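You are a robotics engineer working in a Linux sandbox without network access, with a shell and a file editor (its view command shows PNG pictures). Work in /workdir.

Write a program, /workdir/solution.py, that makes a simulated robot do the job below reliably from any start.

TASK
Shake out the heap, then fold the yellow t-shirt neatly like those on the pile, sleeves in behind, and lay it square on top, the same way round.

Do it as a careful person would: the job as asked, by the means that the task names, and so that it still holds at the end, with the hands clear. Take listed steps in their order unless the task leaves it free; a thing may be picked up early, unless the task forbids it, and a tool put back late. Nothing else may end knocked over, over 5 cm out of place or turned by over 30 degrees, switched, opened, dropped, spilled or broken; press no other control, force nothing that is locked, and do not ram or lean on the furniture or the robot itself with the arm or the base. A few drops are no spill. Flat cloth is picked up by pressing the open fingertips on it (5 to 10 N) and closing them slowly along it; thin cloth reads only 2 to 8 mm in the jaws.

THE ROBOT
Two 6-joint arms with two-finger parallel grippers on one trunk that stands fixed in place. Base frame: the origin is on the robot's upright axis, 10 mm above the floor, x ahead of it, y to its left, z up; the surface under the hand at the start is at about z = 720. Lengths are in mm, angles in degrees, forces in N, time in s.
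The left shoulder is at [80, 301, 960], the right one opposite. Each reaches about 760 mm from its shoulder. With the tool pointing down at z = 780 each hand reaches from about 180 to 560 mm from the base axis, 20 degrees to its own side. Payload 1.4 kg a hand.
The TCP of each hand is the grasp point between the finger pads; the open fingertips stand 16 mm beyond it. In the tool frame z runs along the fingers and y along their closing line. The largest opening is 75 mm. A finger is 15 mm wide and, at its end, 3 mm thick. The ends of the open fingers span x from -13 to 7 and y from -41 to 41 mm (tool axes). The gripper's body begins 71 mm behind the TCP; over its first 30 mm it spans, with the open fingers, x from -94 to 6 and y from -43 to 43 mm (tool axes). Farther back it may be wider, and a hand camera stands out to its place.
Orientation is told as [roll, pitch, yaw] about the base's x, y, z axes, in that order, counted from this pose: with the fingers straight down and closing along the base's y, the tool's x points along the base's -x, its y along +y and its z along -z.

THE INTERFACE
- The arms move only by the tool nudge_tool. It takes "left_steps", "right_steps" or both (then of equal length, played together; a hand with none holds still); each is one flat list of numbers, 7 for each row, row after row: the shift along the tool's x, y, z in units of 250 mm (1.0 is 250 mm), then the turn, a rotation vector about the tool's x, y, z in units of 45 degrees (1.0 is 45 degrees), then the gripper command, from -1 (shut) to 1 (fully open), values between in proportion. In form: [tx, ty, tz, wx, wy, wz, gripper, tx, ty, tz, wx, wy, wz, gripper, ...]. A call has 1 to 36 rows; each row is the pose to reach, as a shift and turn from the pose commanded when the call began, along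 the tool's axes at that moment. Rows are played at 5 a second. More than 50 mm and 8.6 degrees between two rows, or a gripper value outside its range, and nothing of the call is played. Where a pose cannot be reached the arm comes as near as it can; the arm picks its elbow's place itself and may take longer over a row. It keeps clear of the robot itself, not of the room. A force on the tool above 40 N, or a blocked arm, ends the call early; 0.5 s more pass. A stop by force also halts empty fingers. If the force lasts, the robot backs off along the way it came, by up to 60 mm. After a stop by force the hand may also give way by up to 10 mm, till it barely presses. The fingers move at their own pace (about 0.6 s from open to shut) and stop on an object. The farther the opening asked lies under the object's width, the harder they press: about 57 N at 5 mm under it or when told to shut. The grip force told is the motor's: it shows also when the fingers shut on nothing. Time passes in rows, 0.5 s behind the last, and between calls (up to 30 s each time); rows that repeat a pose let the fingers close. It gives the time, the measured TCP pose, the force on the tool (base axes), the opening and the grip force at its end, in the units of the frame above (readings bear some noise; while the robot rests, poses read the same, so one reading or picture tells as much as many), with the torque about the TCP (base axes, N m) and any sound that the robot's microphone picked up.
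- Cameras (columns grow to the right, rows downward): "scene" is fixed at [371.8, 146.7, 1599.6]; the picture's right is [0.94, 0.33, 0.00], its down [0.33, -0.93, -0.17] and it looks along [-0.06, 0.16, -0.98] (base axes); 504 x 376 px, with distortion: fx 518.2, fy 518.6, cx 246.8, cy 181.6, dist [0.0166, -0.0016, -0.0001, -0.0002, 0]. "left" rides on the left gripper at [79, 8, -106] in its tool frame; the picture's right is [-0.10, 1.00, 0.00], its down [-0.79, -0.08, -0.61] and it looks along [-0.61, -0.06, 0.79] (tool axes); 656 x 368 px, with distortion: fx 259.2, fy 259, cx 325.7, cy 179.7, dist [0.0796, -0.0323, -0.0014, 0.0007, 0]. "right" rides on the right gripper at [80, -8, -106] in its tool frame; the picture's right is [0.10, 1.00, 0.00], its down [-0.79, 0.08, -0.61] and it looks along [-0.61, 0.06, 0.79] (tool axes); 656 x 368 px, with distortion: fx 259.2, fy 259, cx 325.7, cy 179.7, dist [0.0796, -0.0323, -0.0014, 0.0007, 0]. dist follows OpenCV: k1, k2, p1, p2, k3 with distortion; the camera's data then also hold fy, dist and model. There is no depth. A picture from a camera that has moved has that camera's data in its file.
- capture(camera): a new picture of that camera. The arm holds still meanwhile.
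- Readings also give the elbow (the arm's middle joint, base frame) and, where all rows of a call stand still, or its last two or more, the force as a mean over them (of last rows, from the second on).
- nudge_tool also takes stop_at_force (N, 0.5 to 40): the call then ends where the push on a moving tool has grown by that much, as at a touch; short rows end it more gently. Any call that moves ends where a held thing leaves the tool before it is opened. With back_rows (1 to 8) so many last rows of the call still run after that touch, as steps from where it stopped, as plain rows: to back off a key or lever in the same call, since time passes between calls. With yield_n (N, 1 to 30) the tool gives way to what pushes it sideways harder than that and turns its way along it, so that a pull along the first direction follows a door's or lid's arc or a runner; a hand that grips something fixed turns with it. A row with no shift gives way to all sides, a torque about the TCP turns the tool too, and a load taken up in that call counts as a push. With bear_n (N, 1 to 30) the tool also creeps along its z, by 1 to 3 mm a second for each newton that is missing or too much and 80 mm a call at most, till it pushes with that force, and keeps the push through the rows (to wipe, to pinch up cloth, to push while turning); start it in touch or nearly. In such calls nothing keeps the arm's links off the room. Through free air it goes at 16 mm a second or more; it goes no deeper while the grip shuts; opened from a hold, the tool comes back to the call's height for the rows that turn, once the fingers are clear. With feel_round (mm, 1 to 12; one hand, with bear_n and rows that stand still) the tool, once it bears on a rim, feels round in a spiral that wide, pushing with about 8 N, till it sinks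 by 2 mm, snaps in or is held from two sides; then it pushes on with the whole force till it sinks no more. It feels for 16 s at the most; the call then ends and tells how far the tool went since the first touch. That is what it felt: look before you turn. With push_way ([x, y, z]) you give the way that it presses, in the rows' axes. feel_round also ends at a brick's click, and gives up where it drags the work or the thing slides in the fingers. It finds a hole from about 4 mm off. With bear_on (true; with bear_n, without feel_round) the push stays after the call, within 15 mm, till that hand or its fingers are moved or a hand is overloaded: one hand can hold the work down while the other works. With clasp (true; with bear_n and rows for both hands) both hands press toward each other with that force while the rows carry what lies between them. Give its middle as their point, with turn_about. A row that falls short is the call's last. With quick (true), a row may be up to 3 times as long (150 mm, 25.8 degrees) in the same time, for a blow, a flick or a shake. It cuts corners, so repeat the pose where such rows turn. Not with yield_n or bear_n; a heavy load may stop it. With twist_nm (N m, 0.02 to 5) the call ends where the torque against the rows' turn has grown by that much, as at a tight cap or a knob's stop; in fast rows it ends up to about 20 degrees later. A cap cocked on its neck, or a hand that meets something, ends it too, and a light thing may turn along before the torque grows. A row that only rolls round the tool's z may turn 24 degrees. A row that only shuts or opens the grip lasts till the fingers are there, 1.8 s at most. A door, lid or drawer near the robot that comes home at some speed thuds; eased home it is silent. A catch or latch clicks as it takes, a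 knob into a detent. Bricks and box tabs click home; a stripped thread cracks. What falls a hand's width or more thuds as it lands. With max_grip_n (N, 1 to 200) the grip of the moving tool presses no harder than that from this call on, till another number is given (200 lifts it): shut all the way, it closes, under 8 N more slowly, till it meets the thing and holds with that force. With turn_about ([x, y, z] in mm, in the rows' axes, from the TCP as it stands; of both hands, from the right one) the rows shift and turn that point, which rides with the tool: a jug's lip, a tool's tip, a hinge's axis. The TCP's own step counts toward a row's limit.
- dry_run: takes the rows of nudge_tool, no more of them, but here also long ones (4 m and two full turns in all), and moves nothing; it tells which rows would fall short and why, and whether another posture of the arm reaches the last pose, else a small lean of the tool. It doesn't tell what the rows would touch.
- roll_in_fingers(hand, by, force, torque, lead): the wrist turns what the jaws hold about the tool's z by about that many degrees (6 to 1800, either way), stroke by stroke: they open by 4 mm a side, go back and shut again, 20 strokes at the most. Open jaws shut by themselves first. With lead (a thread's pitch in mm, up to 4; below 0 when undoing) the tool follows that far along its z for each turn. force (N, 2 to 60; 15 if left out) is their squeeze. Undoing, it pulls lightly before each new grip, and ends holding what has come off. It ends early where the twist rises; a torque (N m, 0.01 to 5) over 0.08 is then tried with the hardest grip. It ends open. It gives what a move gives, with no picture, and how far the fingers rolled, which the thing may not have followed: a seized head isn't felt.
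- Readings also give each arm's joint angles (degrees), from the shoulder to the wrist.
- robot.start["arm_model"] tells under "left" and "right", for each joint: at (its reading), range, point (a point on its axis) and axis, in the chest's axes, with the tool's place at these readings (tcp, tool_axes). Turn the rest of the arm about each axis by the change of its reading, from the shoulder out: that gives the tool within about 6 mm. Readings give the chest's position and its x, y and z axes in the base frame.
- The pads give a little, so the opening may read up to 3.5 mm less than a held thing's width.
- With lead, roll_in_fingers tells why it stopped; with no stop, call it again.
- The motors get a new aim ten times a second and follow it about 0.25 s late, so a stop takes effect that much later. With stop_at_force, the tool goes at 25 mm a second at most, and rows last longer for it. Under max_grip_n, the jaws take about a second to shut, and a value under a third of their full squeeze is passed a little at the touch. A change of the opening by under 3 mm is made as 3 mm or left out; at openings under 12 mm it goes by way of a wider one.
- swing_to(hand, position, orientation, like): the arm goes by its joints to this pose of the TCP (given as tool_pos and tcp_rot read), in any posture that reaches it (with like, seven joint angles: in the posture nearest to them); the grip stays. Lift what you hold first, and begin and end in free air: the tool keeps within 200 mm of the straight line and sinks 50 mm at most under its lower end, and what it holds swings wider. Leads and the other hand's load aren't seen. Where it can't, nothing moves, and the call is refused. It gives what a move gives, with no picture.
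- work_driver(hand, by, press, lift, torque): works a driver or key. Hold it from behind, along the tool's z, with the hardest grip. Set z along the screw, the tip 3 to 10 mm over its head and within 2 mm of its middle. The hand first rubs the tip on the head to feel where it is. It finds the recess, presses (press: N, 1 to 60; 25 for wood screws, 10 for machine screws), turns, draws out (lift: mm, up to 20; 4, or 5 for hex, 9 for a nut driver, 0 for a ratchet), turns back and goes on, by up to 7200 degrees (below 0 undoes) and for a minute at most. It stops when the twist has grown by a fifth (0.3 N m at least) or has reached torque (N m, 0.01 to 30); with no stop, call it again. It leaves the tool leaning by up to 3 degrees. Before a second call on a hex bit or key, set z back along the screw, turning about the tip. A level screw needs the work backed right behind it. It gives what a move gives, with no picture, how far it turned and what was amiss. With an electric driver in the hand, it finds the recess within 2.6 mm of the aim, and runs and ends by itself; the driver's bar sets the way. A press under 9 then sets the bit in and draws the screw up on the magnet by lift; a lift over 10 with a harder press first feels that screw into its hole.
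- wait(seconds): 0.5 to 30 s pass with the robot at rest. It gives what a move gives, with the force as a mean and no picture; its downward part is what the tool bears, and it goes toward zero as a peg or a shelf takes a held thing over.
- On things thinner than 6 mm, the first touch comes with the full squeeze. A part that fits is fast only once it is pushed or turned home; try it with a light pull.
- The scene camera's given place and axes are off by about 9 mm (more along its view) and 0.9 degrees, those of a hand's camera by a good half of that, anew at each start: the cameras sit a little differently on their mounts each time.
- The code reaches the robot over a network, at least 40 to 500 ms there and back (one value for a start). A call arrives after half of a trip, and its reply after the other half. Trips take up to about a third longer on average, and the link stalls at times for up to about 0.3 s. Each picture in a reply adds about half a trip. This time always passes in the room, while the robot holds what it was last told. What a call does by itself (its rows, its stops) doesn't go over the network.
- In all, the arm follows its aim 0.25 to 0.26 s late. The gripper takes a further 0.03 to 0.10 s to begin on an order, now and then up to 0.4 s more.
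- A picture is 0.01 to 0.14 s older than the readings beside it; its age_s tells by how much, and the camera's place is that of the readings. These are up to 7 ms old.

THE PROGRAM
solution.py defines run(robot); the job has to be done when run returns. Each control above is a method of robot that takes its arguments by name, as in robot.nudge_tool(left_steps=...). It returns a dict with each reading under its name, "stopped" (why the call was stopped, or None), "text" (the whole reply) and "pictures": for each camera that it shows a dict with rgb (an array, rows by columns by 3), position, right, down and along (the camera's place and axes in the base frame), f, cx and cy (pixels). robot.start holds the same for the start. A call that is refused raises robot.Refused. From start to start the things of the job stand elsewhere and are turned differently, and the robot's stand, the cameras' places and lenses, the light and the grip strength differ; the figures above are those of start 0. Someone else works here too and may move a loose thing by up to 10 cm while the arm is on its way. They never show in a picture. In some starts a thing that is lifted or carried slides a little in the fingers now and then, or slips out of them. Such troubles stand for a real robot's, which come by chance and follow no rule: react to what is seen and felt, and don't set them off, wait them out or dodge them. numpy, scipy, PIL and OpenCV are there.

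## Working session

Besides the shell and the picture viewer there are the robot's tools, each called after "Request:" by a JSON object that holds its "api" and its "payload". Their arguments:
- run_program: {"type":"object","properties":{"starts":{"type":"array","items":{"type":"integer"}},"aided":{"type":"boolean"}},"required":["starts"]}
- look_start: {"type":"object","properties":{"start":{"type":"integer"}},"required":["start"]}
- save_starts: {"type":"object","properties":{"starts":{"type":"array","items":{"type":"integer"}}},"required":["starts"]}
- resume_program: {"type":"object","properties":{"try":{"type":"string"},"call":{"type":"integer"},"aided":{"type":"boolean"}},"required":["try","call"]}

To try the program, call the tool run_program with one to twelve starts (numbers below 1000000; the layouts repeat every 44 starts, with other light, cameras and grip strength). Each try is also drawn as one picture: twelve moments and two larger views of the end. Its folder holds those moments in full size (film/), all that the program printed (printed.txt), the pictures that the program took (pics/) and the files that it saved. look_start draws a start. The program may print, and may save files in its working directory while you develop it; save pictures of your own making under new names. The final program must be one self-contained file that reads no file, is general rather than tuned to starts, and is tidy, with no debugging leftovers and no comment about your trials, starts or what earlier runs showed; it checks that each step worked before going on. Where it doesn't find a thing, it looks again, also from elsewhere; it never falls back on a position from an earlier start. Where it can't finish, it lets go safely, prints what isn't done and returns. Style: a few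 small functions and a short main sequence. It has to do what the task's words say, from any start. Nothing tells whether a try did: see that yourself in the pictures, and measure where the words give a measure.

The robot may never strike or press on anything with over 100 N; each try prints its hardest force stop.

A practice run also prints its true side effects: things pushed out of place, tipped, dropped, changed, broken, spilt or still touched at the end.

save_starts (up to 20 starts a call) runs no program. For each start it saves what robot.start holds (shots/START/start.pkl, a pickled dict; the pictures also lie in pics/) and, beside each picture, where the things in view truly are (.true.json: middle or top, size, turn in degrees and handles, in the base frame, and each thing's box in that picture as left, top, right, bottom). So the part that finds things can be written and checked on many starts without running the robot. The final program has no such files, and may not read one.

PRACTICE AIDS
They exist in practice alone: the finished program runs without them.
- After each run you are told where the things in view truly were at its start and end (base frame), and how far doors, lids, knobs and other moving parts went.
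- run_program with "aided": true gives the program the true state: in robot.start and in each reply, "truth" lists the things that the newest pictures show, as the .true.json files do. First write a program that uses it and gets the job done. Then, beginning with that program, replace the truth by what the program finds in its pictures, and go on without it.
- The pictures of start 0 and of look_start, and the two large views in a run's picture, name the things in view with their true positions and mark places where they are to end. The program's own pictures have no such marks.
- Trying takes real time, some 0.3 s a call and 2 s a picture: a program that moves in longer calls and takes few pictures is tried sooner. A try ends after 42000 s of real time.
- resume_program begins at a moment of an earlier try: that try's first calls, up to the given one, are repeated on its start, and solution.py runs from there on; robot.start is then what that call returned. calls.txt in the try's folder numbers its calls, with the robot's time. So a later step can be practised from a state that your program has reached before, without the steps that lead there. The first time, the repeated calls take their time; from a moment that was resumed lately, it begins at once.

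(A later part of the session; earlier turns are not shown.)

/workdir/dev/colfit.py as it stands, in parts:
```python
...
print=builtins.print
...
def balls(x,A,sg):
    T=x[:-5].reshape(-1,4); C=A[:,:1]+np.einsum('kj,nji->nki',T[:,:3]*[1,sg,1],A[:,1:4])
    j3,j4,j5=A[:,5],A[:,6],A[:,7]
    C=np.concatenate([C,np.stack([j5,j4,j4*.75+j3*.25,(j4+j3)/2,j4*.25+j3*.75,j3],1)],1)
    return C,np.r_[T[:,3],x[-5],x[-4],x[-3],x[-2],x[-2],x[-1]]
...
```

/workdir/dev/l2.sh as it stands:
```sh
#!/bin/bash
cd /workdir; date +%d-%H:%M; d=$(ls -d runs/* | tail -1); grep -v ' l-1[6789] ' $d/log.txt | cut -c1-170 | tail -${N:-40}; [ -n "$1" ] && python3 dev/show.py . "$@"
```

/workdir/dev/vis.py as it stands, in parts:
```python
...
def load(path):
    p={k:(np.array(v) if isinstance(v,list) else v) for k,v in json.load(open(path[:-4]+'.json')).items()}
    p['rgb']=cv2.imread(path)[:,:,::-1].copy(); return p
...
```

```bash
cd /workdir; dev/l2.sh sd,h 3 0.9 150 150
```

```text
04-03:33
[181 t=269 w=2] L [233 378  85] l14 e[-9 17 22] g45.2 R [266 223  85] l22 e[ 23 -13  21] g44.1  left hand out of reach, approached as far as the arm can: row 12 (row 12: 
it found no way there; nothing moved
it found no way there; nothing moved
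Traceback (most recent call last):
  File "solution.py", line 791, in run
    try: main(Spy(robot))
         ~~~~^^^^^^^^^^^^
  File "solution.py", line 805, in main
    fold_across(rig,Box((448.9,303.5),1.5,(418,173))); rig.park(RIGHT)
    ~~~~~~~~~~~^^^^^^^^^^^^^^^^^^^^^^^^^^^^^^^^^^^^^^
  File "solution.py", line 734, in fold_across
    nip(rig, hem, span, 25, 5)
    ~~~^^^^^^^^^^^^^^^^^^^^^^^
  File "solution.py", line 725, in nip
    rig.move(together(jaws(wide, 130), jaws(wide, 60)), quick=True)
    ~~~~~~~~^^^^^^^^^^^^^^^^^^^^^^^^^^^^^^^^^^^^^^^^^^^^^^^^^^^^^^^
  File "solution.py", line 331, in move
    self.play({hand: [(*pose_for(hand, row[:6]), row[6]) for row in rows[hand][first:first + 36]] for hand in ways}, quick)
    ~~~~~~~~~^^^^^^^^^^^^^^^^^^^^^^^^^^^^^^^^^^^^^^^^^^^^^^^^^^^^^^^^^^^^^^^^^^^^^^^^^^^^^^^^^^^^^^^^^^^^^^^^^^^^^^^^^^^^^^
  File "solution.py", line 349, in play
    raise Failed(trouble)
<run_path>.Failed: left hand out of reach, approached as far as the arm can
Traceback (most recent call last):
  File "/workdir/dev/show.py", line 32, in <module>
    cv2.imwrite('/workdir/view/a.png',mont(ims,int(cols),lab))
                                      ~~~~^^^^^^^^^^^^^^^^^^^
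  File "/workdir/dev/mont.py", line 11, in mont
    H=max(i.shape[0] for i in out);W=max(i.shape[1] for i in out)
ValueError: max() iterable argument is empty
```

View /workdir/view/a.png

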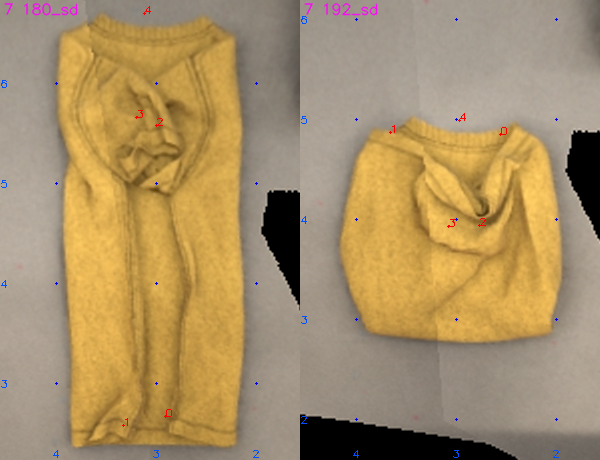

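```bash
cd /workdir; grep -m1 'out of reach' runs/045_start7/log.txt | cut -c70-600; sed -i 's|\[ -n "\$1" \] && python3|rm -f view/a.png; [ -n "$1" ] \&\& python3|' dev/l2.sh; sed -i 's/tail -${N:-40}/grep -v -E "^ +(~|File|\\^)" | tail -${N:-30}/' dev/l2.sh; cat dev/colfit.py | head -60; python3 -c "
import numpy as np; print(np.load('/workdir/dev/balls.npy').round())"; sed -n '/^def main/,$p' runs/030_start0/solution.py
```

```text
 l22 e[ 23 -13  21] g44.1  left hand out of reach, approached as far as the arm can: row 12 (row 12: the arm would meet the other arm; short by 27.0 mm and 2.0 degrees)
import json,glob,re,sys,builtins
sys.path.insert(0,'dev')
from lib import *
print=builtins.print
from scipy.optimize import least_squares
np.set_printoptions(precision=0,linewidth=150)
D=sum([json.load(open(f)) for f in glob.glob('runs/030*/dry.json')],[])
home={'left':(np.array([385,377,992.]),frames(-30,20)),'right':(np.array([354,-196,992.]),frames(40,20))}
def pose(s,d,t):
    p0,R0=home[s]; p=np.array(d[s][:3]); R=frames(*d[s][3:])
    Rt=R0@Rot.from_rotvec(Rot.from_matrix(R0.T@R).as_rotvec()*t).as_matrix()
    return (p0-R0@TIP)*(1-t)+t*(p-R@TIP)+Rt@TIP,Rt
def chain(s,p,R):
    az,sh,el=np.radians(posture(s,p,R))[:3]; o=np.array([np.cos(az),np.sin(az),0])
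    j2=np.r_[BASE[s],960]+20*o; j3=j2+264*(np.sin(sh)*o+np.cos(sh)*UP); j4=j3+252.2*(np.sin(sh+el)*o+np.cos(sh+el)*UP)
    return [j2,j3,j4,p-R@(TIP+[44,0,166.3])]

if __name__=='__main__':
  S=[];Y=[]
  for d in D:
    if 'body' in d['text']: continue
    for t in (.6,.75,.88,1):
        P=[pose(s,d,t) for s in SIDES]; S.append([np.vstack([p,R.T,chain(s,p,R)]) for s,(p,R) in zip(SIDES,P)])
    Y.append('every row' in d['text'])
  S=np.array(S);Y=np.array(Y)
x0=np.array([[-3,0,-20,15],[-20,0,-55,25],[-25,0,-105,40],[-70,0,-105,40],[-44,0,-145,40],[85,8,-130,22],[35,0,-130,15]],float).ravel().tolist()+[40,45,40,40,45]
x0=np.array(x0)
def balls(x,A,sg):
    T=x[:-5].reshape(-1,4); C=A[:,:1]+np.einsum('kj,nji->nki',T[:,:3]*[1,sg,1],A[:,1:4])
    j3,j4,j5=A[:,5],A[:,6],A[:,7]
    C=np.concatenate([C,np.stack([j5,j4,j4*.75+j3*.25,(j4+j3)/2,j4*.25+j3*.75,j3],1)],1)
    return C,np.r_[T[:,3],x[-5],x[-4],x[-3],x[-2],x[-2],x[-1]]
def balls2(x,A,sg):
    C,r=balls(x[:-2],A,sg); j2,j4,j5=A[:,4],A[:,6],A[:,7]
    n=np.cross(UP,j5-j2); n/=np.linalg.norm(n,axis=1)[:,None]; ax=np.cross(j5-j4,n)/74
    return np.concatenate([C,(j5+ax*x[-2])[:,None]],1),np.r_[r,x[-1]]
x0=np.r_[x0,40,30]
def gap(x,S):
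    (A,r),(B,_)=balls2(x,S[:,0],1),balls2(x,S[:,1],-1)
    return (np.linalg.norm(A[:,:,None]-B[:,None],axis=-1)-r[:,None]-r).reshape(len(A),-1).min(1)
def clearance(L,R):
    x=np.load('/workdir/dev/balls.npy')
    P=[(np.array(v[:3],float)+[0,0,730],frames(*v[3:])) for v in (L,R)]
    return gap(x,np.array([[np.vstack([p,R.T,chain(s,p,R)]) for s,(p,R) in zip(SIDES,P)]]))[0]
if __name__=='__main__':
  g=gap(x0,S).reshape(-1,4).min(1); keep=abs(g-20)<70; S2=S[np.repeat(keep,4)]; Y2=Y[keep]
  def res(x):
    g=gap(x,S2).reshape(-1,4).min(1); return np.r_[np.sqrt(2*np.logaddexp(0,np.where(Y2,-g,g)/3)),(x-x0)/15]
  x=least_squares(res,x0,loss='soft_l1',f_scale=3,max_nfev=60).x
  g=gap(x,S).reshape(-1,4).min(1); print(x[:-7].reshape(-1,4),x[-7:]); print(np.percentile(g[Y==0],[75,90,95,99,100]),np.percentile(g[Y==1],[0,.5,1,2,5,10]),((g>0)==Y).mean())
  np.save('dev/balls.npy',x)
[  -2.   -0.  -20.   14.  -22.   -0.  -54.    7.  -37.  -30. -123.    9.
  -88.  -26. -121.    8.  -49.   27. -173.   31.   84.   12. -143.   13.
   37.    1. -131.   13.   31.   49.   39.   24.   69.   72.   31.]
def main(robot):
    import json
    b=Bot(robot,730)
    b.move({'left':[W([380,380],260,-30,20,0)],'right':[W([350,-200],260,40,20,0)]})
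    rng=np.random.default_rng(int(abs(robot.start['left_tool_pos'][0])*1000))
    out=[]
    while len(out)<500:
        c=np.array([rng.uniform(290,480),rng.uniform(-220,330)]); a=rng.uniform(-20,130); d=rng.uniform(100,200); h=rng.uniform(0,300)
        args={}; rec={}
        for s,sg in (('left',1),('right',-1)):
            p=np.r_[c+sg*d/2*heading(a),730+h]
            yaw=azim(s,p)+rng.uniform(-95,95); lean=rng.uniform(-25,45); roll=rng.uniform(-35,35)
            R=frames(yaw,lean,roll); q=posture(s,p,R)
            if not ((q>LO)&(q<HI)).all() or p[0]<230: break
            p0,R0=b.cmd[s]
            args[s+'_steps']=[float(v) for v in [*(R0.T@((p-R@TIP)-(p0-R0@TIP))/250),*(Rot.from_matrix(R0.T@R).as_rotvec(degrees=True)/45),-1]]
            rec[s]=[*p,yaw,lean,roll]
        else:
            try: rec['text']=robot.dry_run(**args)['text']
            except robot.Refused as e: rec['text']='REFUSED '+str(e)
            out.append(rec)
    json.dump(out,open('dry.json','w'))
```

```bash
cd /workdir; ls; ls src dev; wc -l src/*
```

```text
__pycache__
dev
pics
runs
shots
solution.py
src
start0
view
dev:
balls.npy
cal2.py
cal3.py
caldata.pkl
calfit.py
chain.py
colfit.py
fake.py
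hooks.py
l2.sh
last.sh
lib.py
mk.sh
mk2.sh
mont.py
show.py
show.sh
src.py
tops.py
truth.py
tv.py
vis.py

src:
a_geometry.py
b_vision.py
c_rig.py
d_calibrate.py
e_spread.py
f_fold.py
  115 src/a_geometry.py
  126 src/b_vision.py
  135 src/c_rig.py
  143 src/d_calibrate.py
  149 src/e_spread.py
   74 src/f_fold.py
  742 total
```

```bash
cd /workdir; cat src/a_geometry.py src/b_vision.py
```

```text
"""Shake out a heaped t-shirt, fold it with the sleeves behind and lay it on the pile."""
from itertools import product

import cv2
import numpy as np
from scipy import ndimage
from scipy.optimize import least_squares
from scipy.spatial.transform import Rotation

LEFT, RIGHT = HANDS = ("left", "right")
ARM_BASE = {LEFT: np.array([60.0, 300.0]), RIGHT: np.array([60.0, -300.0])}
SHOULDER_OUT, SHOULDER_Z, UPPER_ARM, FOREARM, WRIST_LINK = 20.0, 960.0, 264.0, 252.2, 74.0
JOINT_MIN = np.array([-130, -80, 19, -70, -80, -113])
JOINT_MAX = np.array([130, 110, 156, 98, 80, 113])
TIP = np.array([-3.0, 0.0, 16.0])  # fingertips from the TCP, tool axes
WRIST = np.array([-41.0, 0.0, -182.3])  # wrist from the fingertips
LENS = np.array([82.0, 0.0, -122.0])  # hand camera from the fingertips
MOTOR = np.array([-72.0, 0.0, -110.0])  # the far end of the gripper's body
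TRUNK = np.array([197, 520, 895])  # camera and motor have to stay beyond one of these
DOWN = np.diag([-1.0, 1.0, -1.0])
OPEN = 75.0
FINGER_HALF = 10.0
EVASIONS = np.array(sorted(product(range(-30, 31, 3), range(-50, 61)), key=lambda e: np.hypot(*e)))  # of yaw and lean
JOINT_STIFFNESS = np.array([80e3, 80e3, 40e3])  # shoulder, elbow, wrist: N mm per radian
# How far off the readings may be: the six joints, the arm's base, the camera's turn and its shift.
LIKELY_ERROR = np.array([0.3, 0.6, 0.5, 3, 3, 3, 12, 12, 4, 0.4, 0.4, 0.4, 5, 5, 6])
JOINTS, BASE, LENS_TURN, LENS_SHIFT = slice(0, 6), slice(6, 9), slice(9, 12), slice(12, 15)
PARK = {LEFT: dict(at=(230, 640), h=220, yaw=60, lean=10), RIGHT: dict(at=(290, -480), h=240, yaw=0, lean=10)}
WORK_MIDDLE = np.array([440.0, 380.0])
HANDOVER = np.array([275.0, 245.0])  # where both hands can pick up cloth
# Half the outline of the spread shirt: along it from the hem, and across from its middle line.
HALF_SHIRT = np.array([(0, 157), (242, 157), (237, 198), (315, 235), (388, 133), (425, 57), (412, 0)], float)
PRINT_SHARE = 0.165


class Failed(Exception):
    """A step did not work."""


def persist(tries, step, *args):
    """Repeat a step until it works, but only so often."""
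    for _ in range(tries - 1):
        try:
            return step(*args)
        except Failed as failure:
            print("trying again:", failure)
    return step(*args)


# ---------------------------------------------------------------- geometry

def heading(degrees):
    return np.array([np.cos(np.radians(degrees)), np.sin(np.radians(degrees))])


def bearing(vector):
    return float(np.degrees(np.arctan2(vector[1], vector[0])))


def wrap(degrees):
    return (degrees + 180) % 360 - 180


def length(vector):
    return np.linalg.norm(vector, axis=-1)


def tool_axes(yaw, lean, roll=0.0, spin=0.0):
    """Fingers down and turned by yaw; their tips then point ahead by lean and to the left by roll, and spin."""
    angles = np.stack(np.broadcast_arrays(yaw, -np.asarray(lean), roll), -1)
    spun = Rotation.from_euler("z", spin, degrees=True).as_matrix()
    return Rotation.from_euler("ZYX", angles, degrees=True).as_matrix() @ spun @ DOWN


def joints_for(hand, tip, axes):
    """The arm's joint angles for a pose of the fingertips."""
    wrist = tip + axes @ WRIST
    away = wrist[..., :2] - ARM_BASE[hand]
    swing = np.arctan2(away[..., 1], away[..., 0])
    cos, sin = np.cos(swing)[..., None], np.sin(swing)[..., None]
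    out = cos * axes[..., 0, :] + sin * axes[..., 1, :]
    across = cos * axes[..., 1, :] - sin * axes[..., 0, :]
    pitch = np.arctan2(out[..., 2], -axes[..., 2, 2])
    r = length(away) - SHOULDER_OUT - WRIST_LINK * np.sin(pitch)
    z = wrist[..., 2] - SHOULDER_Z + WRIST_LINK * np.cos(pitch)
    elbow = np.arccos(np.clip((r * r + z * z - UPPER_ARM ** 2 - FOREARM ** 2) / (2 * UPPER_ARM * FOREARM), -1, 1))
    shoulder = np.arctan2(r, z) - np.arctan2(FOREARM * np.sin(elbow), UPPER_ARM + FOREARM * np.cos(elbow))
    return np.degrees(np.stack([swing, shoulder, elbow, np.pi - pitch - shoulder - elbow,
                                np.arcsin(np.clip(across[..., 2], -1, 1)),
                                np.arctan2(-across[..., 0], across[..., 1])], -1))


def pose_for(hand, joints):
    """The pose of the fingertips at these joint angles."""
    swing, shoulder, elbow, nod, tilt, spin = joints
    pitch = 180 - shoulder - elbow - nod
    z, r = UPPER_ARM * heading(shoulder) + FOREARM * heading(shoulder + elbow) + WRIST_LINK * heading(180 - pitch)
    axes = tool_axes(swing, pitch, tilt, spin)
    wrist = np.append(ARM_BASE[hand] + (SHOULDER_OUT + r) * heading(swing), SHOULDER_Z + z)
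    return wrist - axes @ WRIST, axes


def steps_between(hand, start, end, step, turn):
    """In how many even steps the joints get from start to end, if the tool may only move and turn so far in each."""
    for count in range(1, 200):
        tips, axes = map(np.array, zip(*[pose_for(hand, joints[:6]) for joints in np.linspace(start, end, count + 1)]))
        turns = Rotation.from_matrix(axes[1:] @ axes[:-1].transpose(0, 2, 1)).magnitude()
        if length(np.diff(tips - axes @ TIP, axis=0)).max() < step and turns.max() < np.radians(turn):
            break
    return count


def within_range(joints):
    return ((joints > JOINT_MIN) & (joints < JOINT_MAX)).all(-1)


# ---------------------------------------------------------------- pictures

def project(picture, place, axes, points):
    """Pixels of points, for a camera at that place with those axes; far outside where out of view."""
    local = (points - place) @ axes
    depth = np.maximum(local[..., 2], 1e-3)
    x, y = local[..., 0] / depth, local[..., 1] / depth
    k1, k2, p1, p2, k3 = picture["dist"]
    r = np.minimum(x * x + y * y, 2.6)
    scale = 1 + k1 * r + k2 * r * r + k3 * r ** 3
    x, y = np.clip(x, -3, 3), np.clip(y, -3, 3)
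    return np.stack([picture["f"] * (x * scale + 2 * p1 * x * y + p2 * (r + 2 * x * x)) + picture["cx"],
                     picture["fy"] * (y * scale + 2 * p2 * x * y + p1 * (r + 2 * y * y)) + picture["cy"]], -1)


def clear_of_gripper(picture, tip, axes):
    """Which pixels of a hand camera its own open gripper leaves free."""
    finger = np.array([(-13, 33, 6), (15, 33, 6), (15, 46, 6), (-13, 46, 6),
                       (15, 30, -66), (15, 68, -66), (-60, 30, -76), (-60, 90, -76)])
    body = np.array([(x, y, -84) for x in (16, -90) for y in (-66, 66)])
    free = np.ones(picture["rgb"].shape[:2], np.uint8)
    for part in (finger, finger * [1, -1, 1], body):
        pixels = project(picture, picture["place"], picture["axes"], tip + part @ axes.T)
        cv2.fillConvexPoly(free, cv2.convexHull(pixels.astype(np.int32)), 0)
    return free


class TopView:
    """A level plane as seen from above, pieced together from pictures."""

    def __init__(self, pictures, z, low=(120, -480), high=(920, 920), cell=2.0):
        self.low, self.cell = np.array(low, float), cell
        self.xy = np.stack(np.meshgrid(*[np.arange(a, b, cell) for a, b in zip(low, high)], indexing="ij"), -1)
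        points = np.dstack([self.xy, np.full(self.xy.shape[:2], z)])
        self.rgb = np.zeros(points.shape, np.float32)
        slant = np.full(points.shape[:2], np.inf)
        for picture in pictures:
            pixels = project(picture, picture["place"], picture["axes"], points).astype(np.float32)
            own = length(self.xy - picture["place"][:2]) / (picture["place"][2] - z)
            better = (cv2.remap(picture["free"], pixels, None, cv2.INTER_NEAREST) > 0) & (own < np.minimum(slant, 1.6))
            self.rgb[better] = cv2.remap(picture["rgb"], pixels, None, cv2.INTER_LINEAR,
                                         borderMode=cv2.BORDER_REPLICATE)[better]
            slant[better] = own[better]
        self.seen = np.isfinite(slant)
        red, green, blue = cv2.split(cv2.GaussianBlur(self.rgb, (0, 0), 1.5 / cell))
        yellow = (np.minimum(red, green) - blue > 0.26 * (red + 12)) & (green - blue > 0.5 * (red - blue))
        self.cloth = ndimage.binary_opening(ndimage.binary_fill_holes(yellow & self.seen), iterations=2)

    def garments(self, ignore=None):
        """The yellow patches, largest first, leaving out what a box covers."""
        labels, count = ndimage.label(self.cloth & ~ignore.covers(self.xy, 25) if ignore else self.cloth)
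        patches = [labels == k for k in range(1, count + 1)]
        return sorted((p for p in patches if p.sum() * self.cell ** 2 > 8000), key=np.sum, reverse=True)

    def printed(self, patch):
        """Where a patch has the most of both browner and paler marks than plain cloth, and their share there."""
        red, green, blue = cv2.split(cv2.GaussianBlur(self.rgb, (0, 0), 1 / self.cell) + 8)
        browner = green / red < 0.9 * np.median((green / red)[patch])
        paler = blue / green > 0.25 + np.median((blue / green)[patch])
        inner = ndimage.binary_erosion(ndimage.binary_closing(patch, iterations=10), iterations=2)
        share = np.minimum(*[cv2.GaussianBlur(np.float32(marks & inner), (0, 0), 12 / self.cell) for marks in (browner, paler)])
        return self.xy[np.unravel_index(share.argmax(), share.shape)], share.max()


class Box:
    """A rectangle on the table: u runs along it from its middle, v to the left."""

    def __init__(self, middle, direction, size=(0, 0)):
        self.middle, self.direction, self.size = np.asarray(middle, float), direction, np.asarray(size, float)
        self.axes = np.array([heading(direction), heading(direction + 90)])

    def at(self, u, v):
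        return self.middle + u * self.axes[0] + v * self.axes[1]

    def local(self, points):
        return (points - self.middle) @ self.axes.T

    def covers(self, points, margin=0):
        return (abs(self.local(points)) < self.size / 2 + margin).all(-1)


class Garment:
    """A yellow patch in a top view."""

    def __init__(self, view, patch):
        self.view, self.patch = view, patch
        self.points = view.xy[patch]
        self.area = patch.sum() * view.cell ** 2
        contour = max(cv2.findContours(patch.astype(np.uint8), cv2.RETR_EXTERNAL, cv2.CHAIN_APPROX_NONE)[0], key=len)
        self.outline = view.xy[contour[:, 0, 1], contour[:, 0, 0]]
        self.depth = ndimage.distance_transform_edt(patch)[patch] * view.cell
        self.mark, share = view.printed(patch)
        self.face_up = share > PRINT_SHARE

    def farthest(self, direction, inside=0, among=True):
        """The point farthest in a direction among those that lie so far inside the outline."""
        points = self.points[(self.depth >= inside) & among]
        if not len(points):
            raise Failed("there is no cloth where it should be")
        return points[np.argmax(points @ heading(direction))]

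    def box(self, roughly):
        """The rectangle whose sides follow the outline best, pointing roughly in this direction."""
        def misfit(x):
            return (abs(Box(x[:2], x[2]).local(self.outline)) - x[3:] / 2).max(-1)

        turns = roughly + np.arange(-45, 46, 3)
        spans = [np.ptp(Box((0, 0), turn).local(self.outline), axis=0) for turn in turns]
        best = np.argmin(np.prod(spans, -1))
        x = least_squares(misfit, [*self.points.mean(0), turns[best], *spans[best]], loss="soft_l1", f_scale=3).x
        return Box(x[:2], x[2], x[3:])

    def as_spread(self):
        """The place of a spread shirt that fits the outline best (a box at the hem's middle), and their overlap."""
        shape = np.vstack([HALF_SHIRT, HALF_SHIRT[::-1] * [1, -1]]).astype(np.float32)

        def inside_by(x, points):
            return np.array([cv2.pointPolygonTest(shape, tuple(p), True) for p in Box(x[:2], x[2]).local(points)])

        guess = [*self.points.mean(0) - [210, 0], 0]
        x = least_squares(inside_by, guess, args=(self.outline[::4],), loss="cauchy", f_scale=6,
                          jac=lambda x, p: np.transpose([inside_by(x + d, p) - inside_by(x - d, p) for d in np.eye(3) / 2])).x
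        shared = self.area * np.mean(inside_by(x, self.points[::7]) > 0)
        return Box(x[:2], x[2]), shared / (self.area + cv2.contourArea(shape) - shared)
```

```bash
cd /workdir; cat src/c_rig.py src/d_calibrate.py
```

```text
# ---------------------------------------------------------------- the robot

class Rig:
    """Both arms and their cameras, with the errors of their readings taken out.

    A hand's state is: at (x, y), h (over the table), yaw, lean, roll, spin, grip (opening) and press (N).
    """

    def __init__(self, robot):
        self.robot, self.reading = robot, robot.start
        self.table = 730.0
        self.error = {hand: np.zeros(len(LIKELY_ERROR)) for hand in HANDS}
        self.state, self.command, self.mount = {}, {}, {}
        for hand in HANDS:
            tip, axes = self.read_pose(hand)
            picture = robot.start["pictures"][hand]
            lens = np.stack([picture[k] for k in ("right", "down", "along")], -1)
            self.mount[hand] = axes.T @ (picture["position"] - tip), axes.T @ lens
        self.take_bearings()

    def read_pose(self, hand):
        axes = Rotation.from_euler("xyz", self.reading[hand + "_tcp_rot"], degrees=True).as_matrix() @ DOWN
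        return self.reading[hand + "_tool_pos"] + axes @ TIP, axes

    def true_pose(self, hand):
        tip, axes = pose_for(hand, joints_for(hand, *self.read_pose(hand)) + self.error[hand][JOINTS])
        return tip + self.error[hand][BASE], axes

    def take_bearings(self):
        """Make the poses now read the commanded ones."""
        for hand in HANDS:
            self.command[hand] = self.read_pose(hand)
            tip, axes = self.true_pose(hand)
            yaw, pitch, roll = Rotation.from_matrix(axes @ DOWN).as_euler("ZYX", degrees=True)
            grip = self.state[hand]["grip"] if hand in self.state else OPEN
            self.state[hand] = dict(at=tip[:2], h=tip[2] - self.table, yaw=yaw, lean=-pitch, roll=roll, spin=0, grip=grip, press=0)
            try:
                self.robot.swing_to(hand=hand, position=list(self.reading[hand + "_tool_pos"]),
                                    orientation=list(self.reading[hand + "_tcp_rot"]),
                                    like=list(self.reading[hand + "_joint angles"]))
            except self.robot.Refused as e:
                print(e)  # DEV
                pass

    def aim(self, hand, state):
        """The joint angles to command for a state, turning and leaning the hand where it must; or None."""
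        error = self.error[hand]
        options = tool_axes(state["yaw"] + EVASIONS[:, 0], state["lean"] + EVASIONS[:, 1], state["roll"], state["spin"])
        tips = np.append(state["at"], self.table + state["h"]) - error[BASE] + np.outer(abs(options[:, 2, 0]), [0, 0, FINGER_HALF])
        joints = joints_for(hand, tips, options) - error[JOINTS]
        joints[:, 5] = joints[:, 5].clip(JOINT_MIN[5] + 1, JOINT_MAX[5] - 1)
        usable = within_range(joints)
        for part in (tips + options @ LENS, tips + options @ MOTOR):
            usable &= (abs(part) > TRUNK).any(-1) & (part[:, 2] > self.table + 38)
        if not usable.any():
            return None
        joints = joints[usable.argmax()]
        links = [SHOULDER_OUT, UPPER_ARM * heading(joints[1])[1], FOREARM * heading(joints[1] + joints[2])[1]]
        levers = length(state["at"] - ARM_BASE[hand]) - np.cumsum(links)
        joints[1:4] += np.degrees(state["press"] * levers / JOINT_STIFFNESS)
        return joints

    def way_to(self, hand, start, goal, count):
        """Evenly spaced joint angles and openings from one state to another: straight if possible."""
        states = [{key: value + (goal[key] - value) * k / count for key, value in start.items()} for k in range(1, count + 1)]
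        aims = {k: joints for k, state in enumerate(states, 1) if (joints := self.aim(hand, state)) is not None}
        if count not in aims:
            raise Failed(f"{np.round(goal['at'])} is out of the {hand} hand's reach")
        return [np.append(aims[min(n for n in aims if n >= k)], state["grip"]) for k, state in enumerate(states, 1)]

    def move(self, ways, quick=False, step=None):
        """Take each hand through its list of waypoints; a waypoint names what changes. Quick moves go by the joints."""
        step, turn = step or (110 if quick else 45), 24 if quick else 8
        state = dict(self.state)
        rows = {hand: [np.append(joints_for(hand, *self.command[hand]), state[hand]["grip"])] for hand in ways}
        for points in zip(*ways.values()):
            goals = {hand: {key: np.asarray(point.get(key, value), float) for key, value in state[hand].items()}
                     for hand, point in zip(ways, points)}
            count = max(point.get("rows", 1) for point in points)
            for hand in () if quick else ways:
                count = max(count, steps_between(hand, rows[hand][-1], *self.way_to(hand, state[hand], goals[hand], 1), step, turn))
            for aims in zip(*[self.way_to(hand, state[hand], goals[hand], count) for hand in ways]):
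                parts = max(steps_between(hand, rows[hand][-1], aim, max(step, 48), turn) for hand, aim in zip(ways, aims))
                for hand, aim in zip(ways, aims):
                    rows[hand] += list(np.linspace(rows[hand][-1], aim, parts + 1)[1:])
            state.update(goals)
        self.state = state
        for first in range(1, len(rows[hand]), 36):
            self.play({hand: [(*pose_for(hand, row[:6]), row[6]) for row in rows[hand][first:first + 36]] for hand in ways}, quick)

    def play(self, rows, quick):
        steps = {}
        for hand, poses in rows.items():
            tip0, axes0 = self.command[hand]
            steps[hand + "_steps"] = [float(value) for tip, axes, grip in poses for value in (
                *axes0.T @ (tip - axes @ TIP - tip0 + axes0 @ TIP) / 250,
                *Rotation.from_matrix(axes0.T @ axes).as_rotvec(degrees=True) / 45,
                np.clip(2 * grip / OPEN - 1, -1, 1))]
            self.command[hand] = poses[-1][:2]
        try:
            self.reading = self.robot.nudge_tool(quick=quick, **steps)
            trouble = self.reading["stopped"] or next((key for key in self.reading if "out of reach" in key), None)
        except self.robot.Refused as refusal:
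            trouble = str(refusal)
        if trouble:
            self.take_bearings()
            raise Failed(trouble)

    def camera(self, picture, error):
        """The true place and axes of the camera that took a picture."""
        offset, lens = self.mount[picture["hand"]]
        tip, axes = pose_for(picture["hand"], picture["joints"] + error[JOINTS])
        turn = Rotation.from_rotvec(error[LENS_TURN], degrees=True).as_matrix()
        return tip + error[BASE] + axes @ (offset + error[LENS_SHIFT]), axes @ turn @ lens

    def look(self, hand, **where):
        """Take a picture with a hand's camera from a waypoint."""
        self.move({hand: [{"grip": OPEN, "roll": 0, "spin": 0, "press": 0, **where}, {}]}, quick=True)
        picture = dict(self.robot.capture(camera=hand)["pictures"][hand], hand=hand)
        picture.update(place=picture["position"], axes=np.stack([picture[k] for k in ("right", "down", "along")], -1))
        offset, lens = self.mount[hand]
        axes = picture["axes"] @ lens.T
        tip = picture["place"] - axes @ offset
        picture.update(joints=joints_for(hand, tip, axes), free=clear_of_gripper(picture, tip, axes))
        picture["place"], picture["axes"] = self.camera(picture, self.error[hand])
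        return picture

    def park(self, *hands):
        self.move({hand: [dict(h=max(self.state[hand]["h"], 160), press=0), dict(PARK[hand], roll=0, spin=0, grip=OPEN)]
                   for hand in hands}, quick=True)

    def holds(self, hand):
        return self.reading[hand + "_gripper_width"] > 0.7


# ---------------------------------------------------------------- getting to know the place

def find_print(rig):
    """Where the print of the pile's top shirt is."""
    pictures = []
    for y, yaw in ((-20, 0), (-200, 0), (-120, -30), (60, 10)):
        pictures.append(rig.look(RIGHT, at=(275, y), h=250, yaw=yaw, lean=-5))
        view = TopView(pictures[-1:], rig.table + 40)
        for patch in view.garments():
            spot, strength = view.printed(patch)
            print('patch', patch.sum() * 4, spot, strength)  # DEV
            if strength > PRINT_SHARE and view.seen[length(view.xy - spot) < 45].all():
                return np.append(spot, rig.table + 40), pictures[-1]
    raise Failed("the pile is not to be seen")


def viewpoints(rig, hand, mark):
    """Widely differing waypoints from which a hand's camera sees the mark."""
    options = np.array(list(product(range(-100, 101, 10), range(-20, 41, 10), range(-30, 31, 15),
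                                    range(-36, 37, 12), (240, 300, 360))), float)
    turn, lean, roll, aside, distance = options.T
    yaw = bearing(mark[:2] - ARM_BASE[hand]) + turn
    axes = tool_axes(yaw, lean, roll)
    ray = np.stack(np.broadcast_arrays(-0.36, np.tan(np.radians(aside)), 1), -1)
    lens = mark - np.einsum("nij,nj->ni", axes, ray * (distance / length(ray))[:, None])
    tip = lens - axes @ LENS
    usable = (within_range(joints_for(hand, tip, axes)) & within_range(joints_for(hand, tip + [0, 0, FINGER_HALF], axes))
              & (tip[:, 0] > 235) & (lens[:, 0] > 210) & (tip[:, 2] > mark[2] + 110) & (lens[:, 2] > mark[2] + 0.65 * distance))
    for wish_turn, wish in product((-90, 0, 90), ((-20, 0, -36, 240), (30, 0, -36, 360), (30, 0, 36, 240), (-20, 0, 36, 360))):
        k = np.argmin(length((options - [wish_turn, *wish]) / [10, 15, 40, 12, 80]) + 1e3 * ~usable)
        yield dict(at=tip[k, :2], h=tip[k, 2] - rig.table, yaw=yaw[k], lean=lean[k], roll=roll[k])


def sight(picture, pattern, mark):
    """The pixel at which a picture shows the pattern that lies near the mark, or None."""
    view = TopView([picture], mark[2], mark[:2] - 120, mark[:2] + 120, 1.0)
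    if not view.cloth.any():
        return None
    view.rgb[~view.seen] = np.median(view.rgb[view.cloth], 0)
    match = cv2.matchTemplate(view.rgb, pattern, cv2.TM_CCOEFF_NORMED)
    middle = view.xy[np.unravel_index(match.argmax(), match.shape)] + (np.array(pattern.shape[:2]) - 1) / 2
    if match.max() < 0.7 or not view.seen[length(view.xy - middle) < 18].all():
        return None
    return project(picture, picture["place"], picture["axes"], np.append(middle, mark[2]))


def calibrate(rig):
    """Find the errors of joints and camera mounts by watching the pile's print from many sides."""
    rig.park(LEFT)
    mark, picture = find_print(rig)
    pattern = TopView([picture], mark[2], mark[:2] - 30, mark[:2] + 30.5, 1.0).rgb
    sightings = []
    for hand in (RIGHT, LEFT):
        pictures = [rig.look(hand, **where) for where in viewpoints(rig, hand, mark)]
        found = [(picture, pixel) for picture in pictures if (pixel := sight(picture, pattern, mark)) is not None]
        rig.park(hand)
        print(hand, 'found', len(found))  # DEV
        if len(found) < 7:
            raise Failed("the pile's print was lost from view")
        sightings += found

    def misfit(x):
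        errors = dict(zip(HANDS, np.split(x[3:], 2)))
        off = [project(picture, *rig.camera(picture, errors[picture["hand"]]), mark + x[:3]) - pixel for picture, pixel in sightings]
        return np.concatenate([np.ravel(off) / 0.7, x[3:] / np.tile(LIKELY_ERROR, 2)])

    fit = least_squares(misfit, np.zeros(3 + 2 * len(LIKELY_ERROR)), loss="soft_l1", f_scale=2)
    print('fit', np.abs(fit.fun[:-30]).mean().round(2), *np.split(fit.x[3:], 2), mark + fit.x[:3])  # DEV
    if np.abs(fit.fun[:2 * len(sightings)]).mean() > 2:
        raise Failed("the pile did not lie still")
    rig.error = dict(zip(HANDS, np.split(fit.x[3:], 2)))
    rig.take_bearings()
    return mark + fit.x[:3]


def touch(rig, hand, spot, above):
    """The height at which the fingertips, coming down from above, meet the table."""
    over = dict(at=spot, yaw=bearing(spot - ARM_BASE[hand]), lean=0, roll=0, grip=35, h=170)
    rig.move({hand: [over, dict(h=above + 15)]}, quick=True)
    for h in np.arange(above, above - 120, -7.0):
        rig.move({hand: [dict(h=h)]})
        tip, axes = rig.true_pose(hand)
        reached = tip[2] - FINGER_HALF * abs(axes[2, 0]) - rig.table
        if reached - h > 13:
            rig.move({hand: [dict(h=170)]}, quick=True)
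            return reached
    raise Failed("the table was not found")


def look_down(rig, hand, direction):
    """A picture, from high up, of the band of table that runs in this direction from the arm's base."""
    side = -1 if hand == LEFT else 1
    turn = dict(yaw=direction + 85 * side, lean=-16, roll=-28 * side)
    tip = np.append(ARM_BASE[hand] + 345 * heading(direction), 470) - tool_axes(**turn) @ LENS
    return rig.look(hand, at=tip[:2], h=tip[2], **turn)


def survey(rig, hand, near, height, ignore=None):
    """The garment nearest to a point, looked at from above until all of its outline has been seen."""
    first = bearing(near - ARM_BASE[hand])
    directions = [d for d in first + 18 * np.array([0.5, -0.5, 1.5, -1.5, 2.5, -2.5, 3.5, -3.5, 4.5, -4.5]) if abs(d) < 64]
    pictures = [look_down(rig, hand, directions.pop(0))]
    while directions:
        pictures.append(look_down(rig, hand, directions.pop(0)))
        view = TopView(pictures, rig.table + height)
        patches = view.garments(ignore)
        if patches:
            patch = min(patches, key=lambda p: length(view.xy[p] - near).min())
            hidden = view.xy[ndimage.binary_dilation(patch, iterations=5) & ~view.seen]
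            if len(hidden) < 10:
                return Garment(view, patch)
            directions.sort(key=lambda d: abs(d - bearing(hidden[0] - ARM_BASE[hand])))
    raise Failed("the garment could not be seen whole")


def find_pile(rig, near, height):
    """The top shirt of the pile as a box that points toward its collar."""
    pile = survey(rig, RIGHT, near, height)
    return pile.box(bearing(pile.points.mean(0) - pile.mark))


def bare_spot(wish, shirt, pile):
    """The spot nearest to the wished one where nothing lies on the table."""
    spots = np.array(list(product(range(250, 460, 10), range(0, 650, 10))), float)
    free = (length(spots[:, None] - shirt.points[::20]).min(1) > 55) & ~pile.covers(spots, 70)
    return spots[np.argmin(length(spots - wish) + 1e4 * ~free)]


def prepare(rig):
    """Calibrate the arms, feel for the table, and find the pile and the heap."""
    mark = persist(3, calibrate, rig)
    pile = find_pile(rig, mark[:2], mark[2] - rig.table - 8)
    rig.park(RIGHT)
    heap = survey(rig, LEFT, WORK_MIDDLE, 4, pile)
    table = touch(rig, LEFT, bare_spot((430, 550), heap, pile), mark[2] - rig.table - 20)
    rig.park(LEFT)
    rig.error[RIGHT][BASE][2] += table - touch(rig, RIGHT, bare_spot((260, 220), heap, pile), table + 14)
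    rig.table += table
    rig.take_bearings()
    rig.park(RIGHT)
    return pile, mark[2] - rig.table
```

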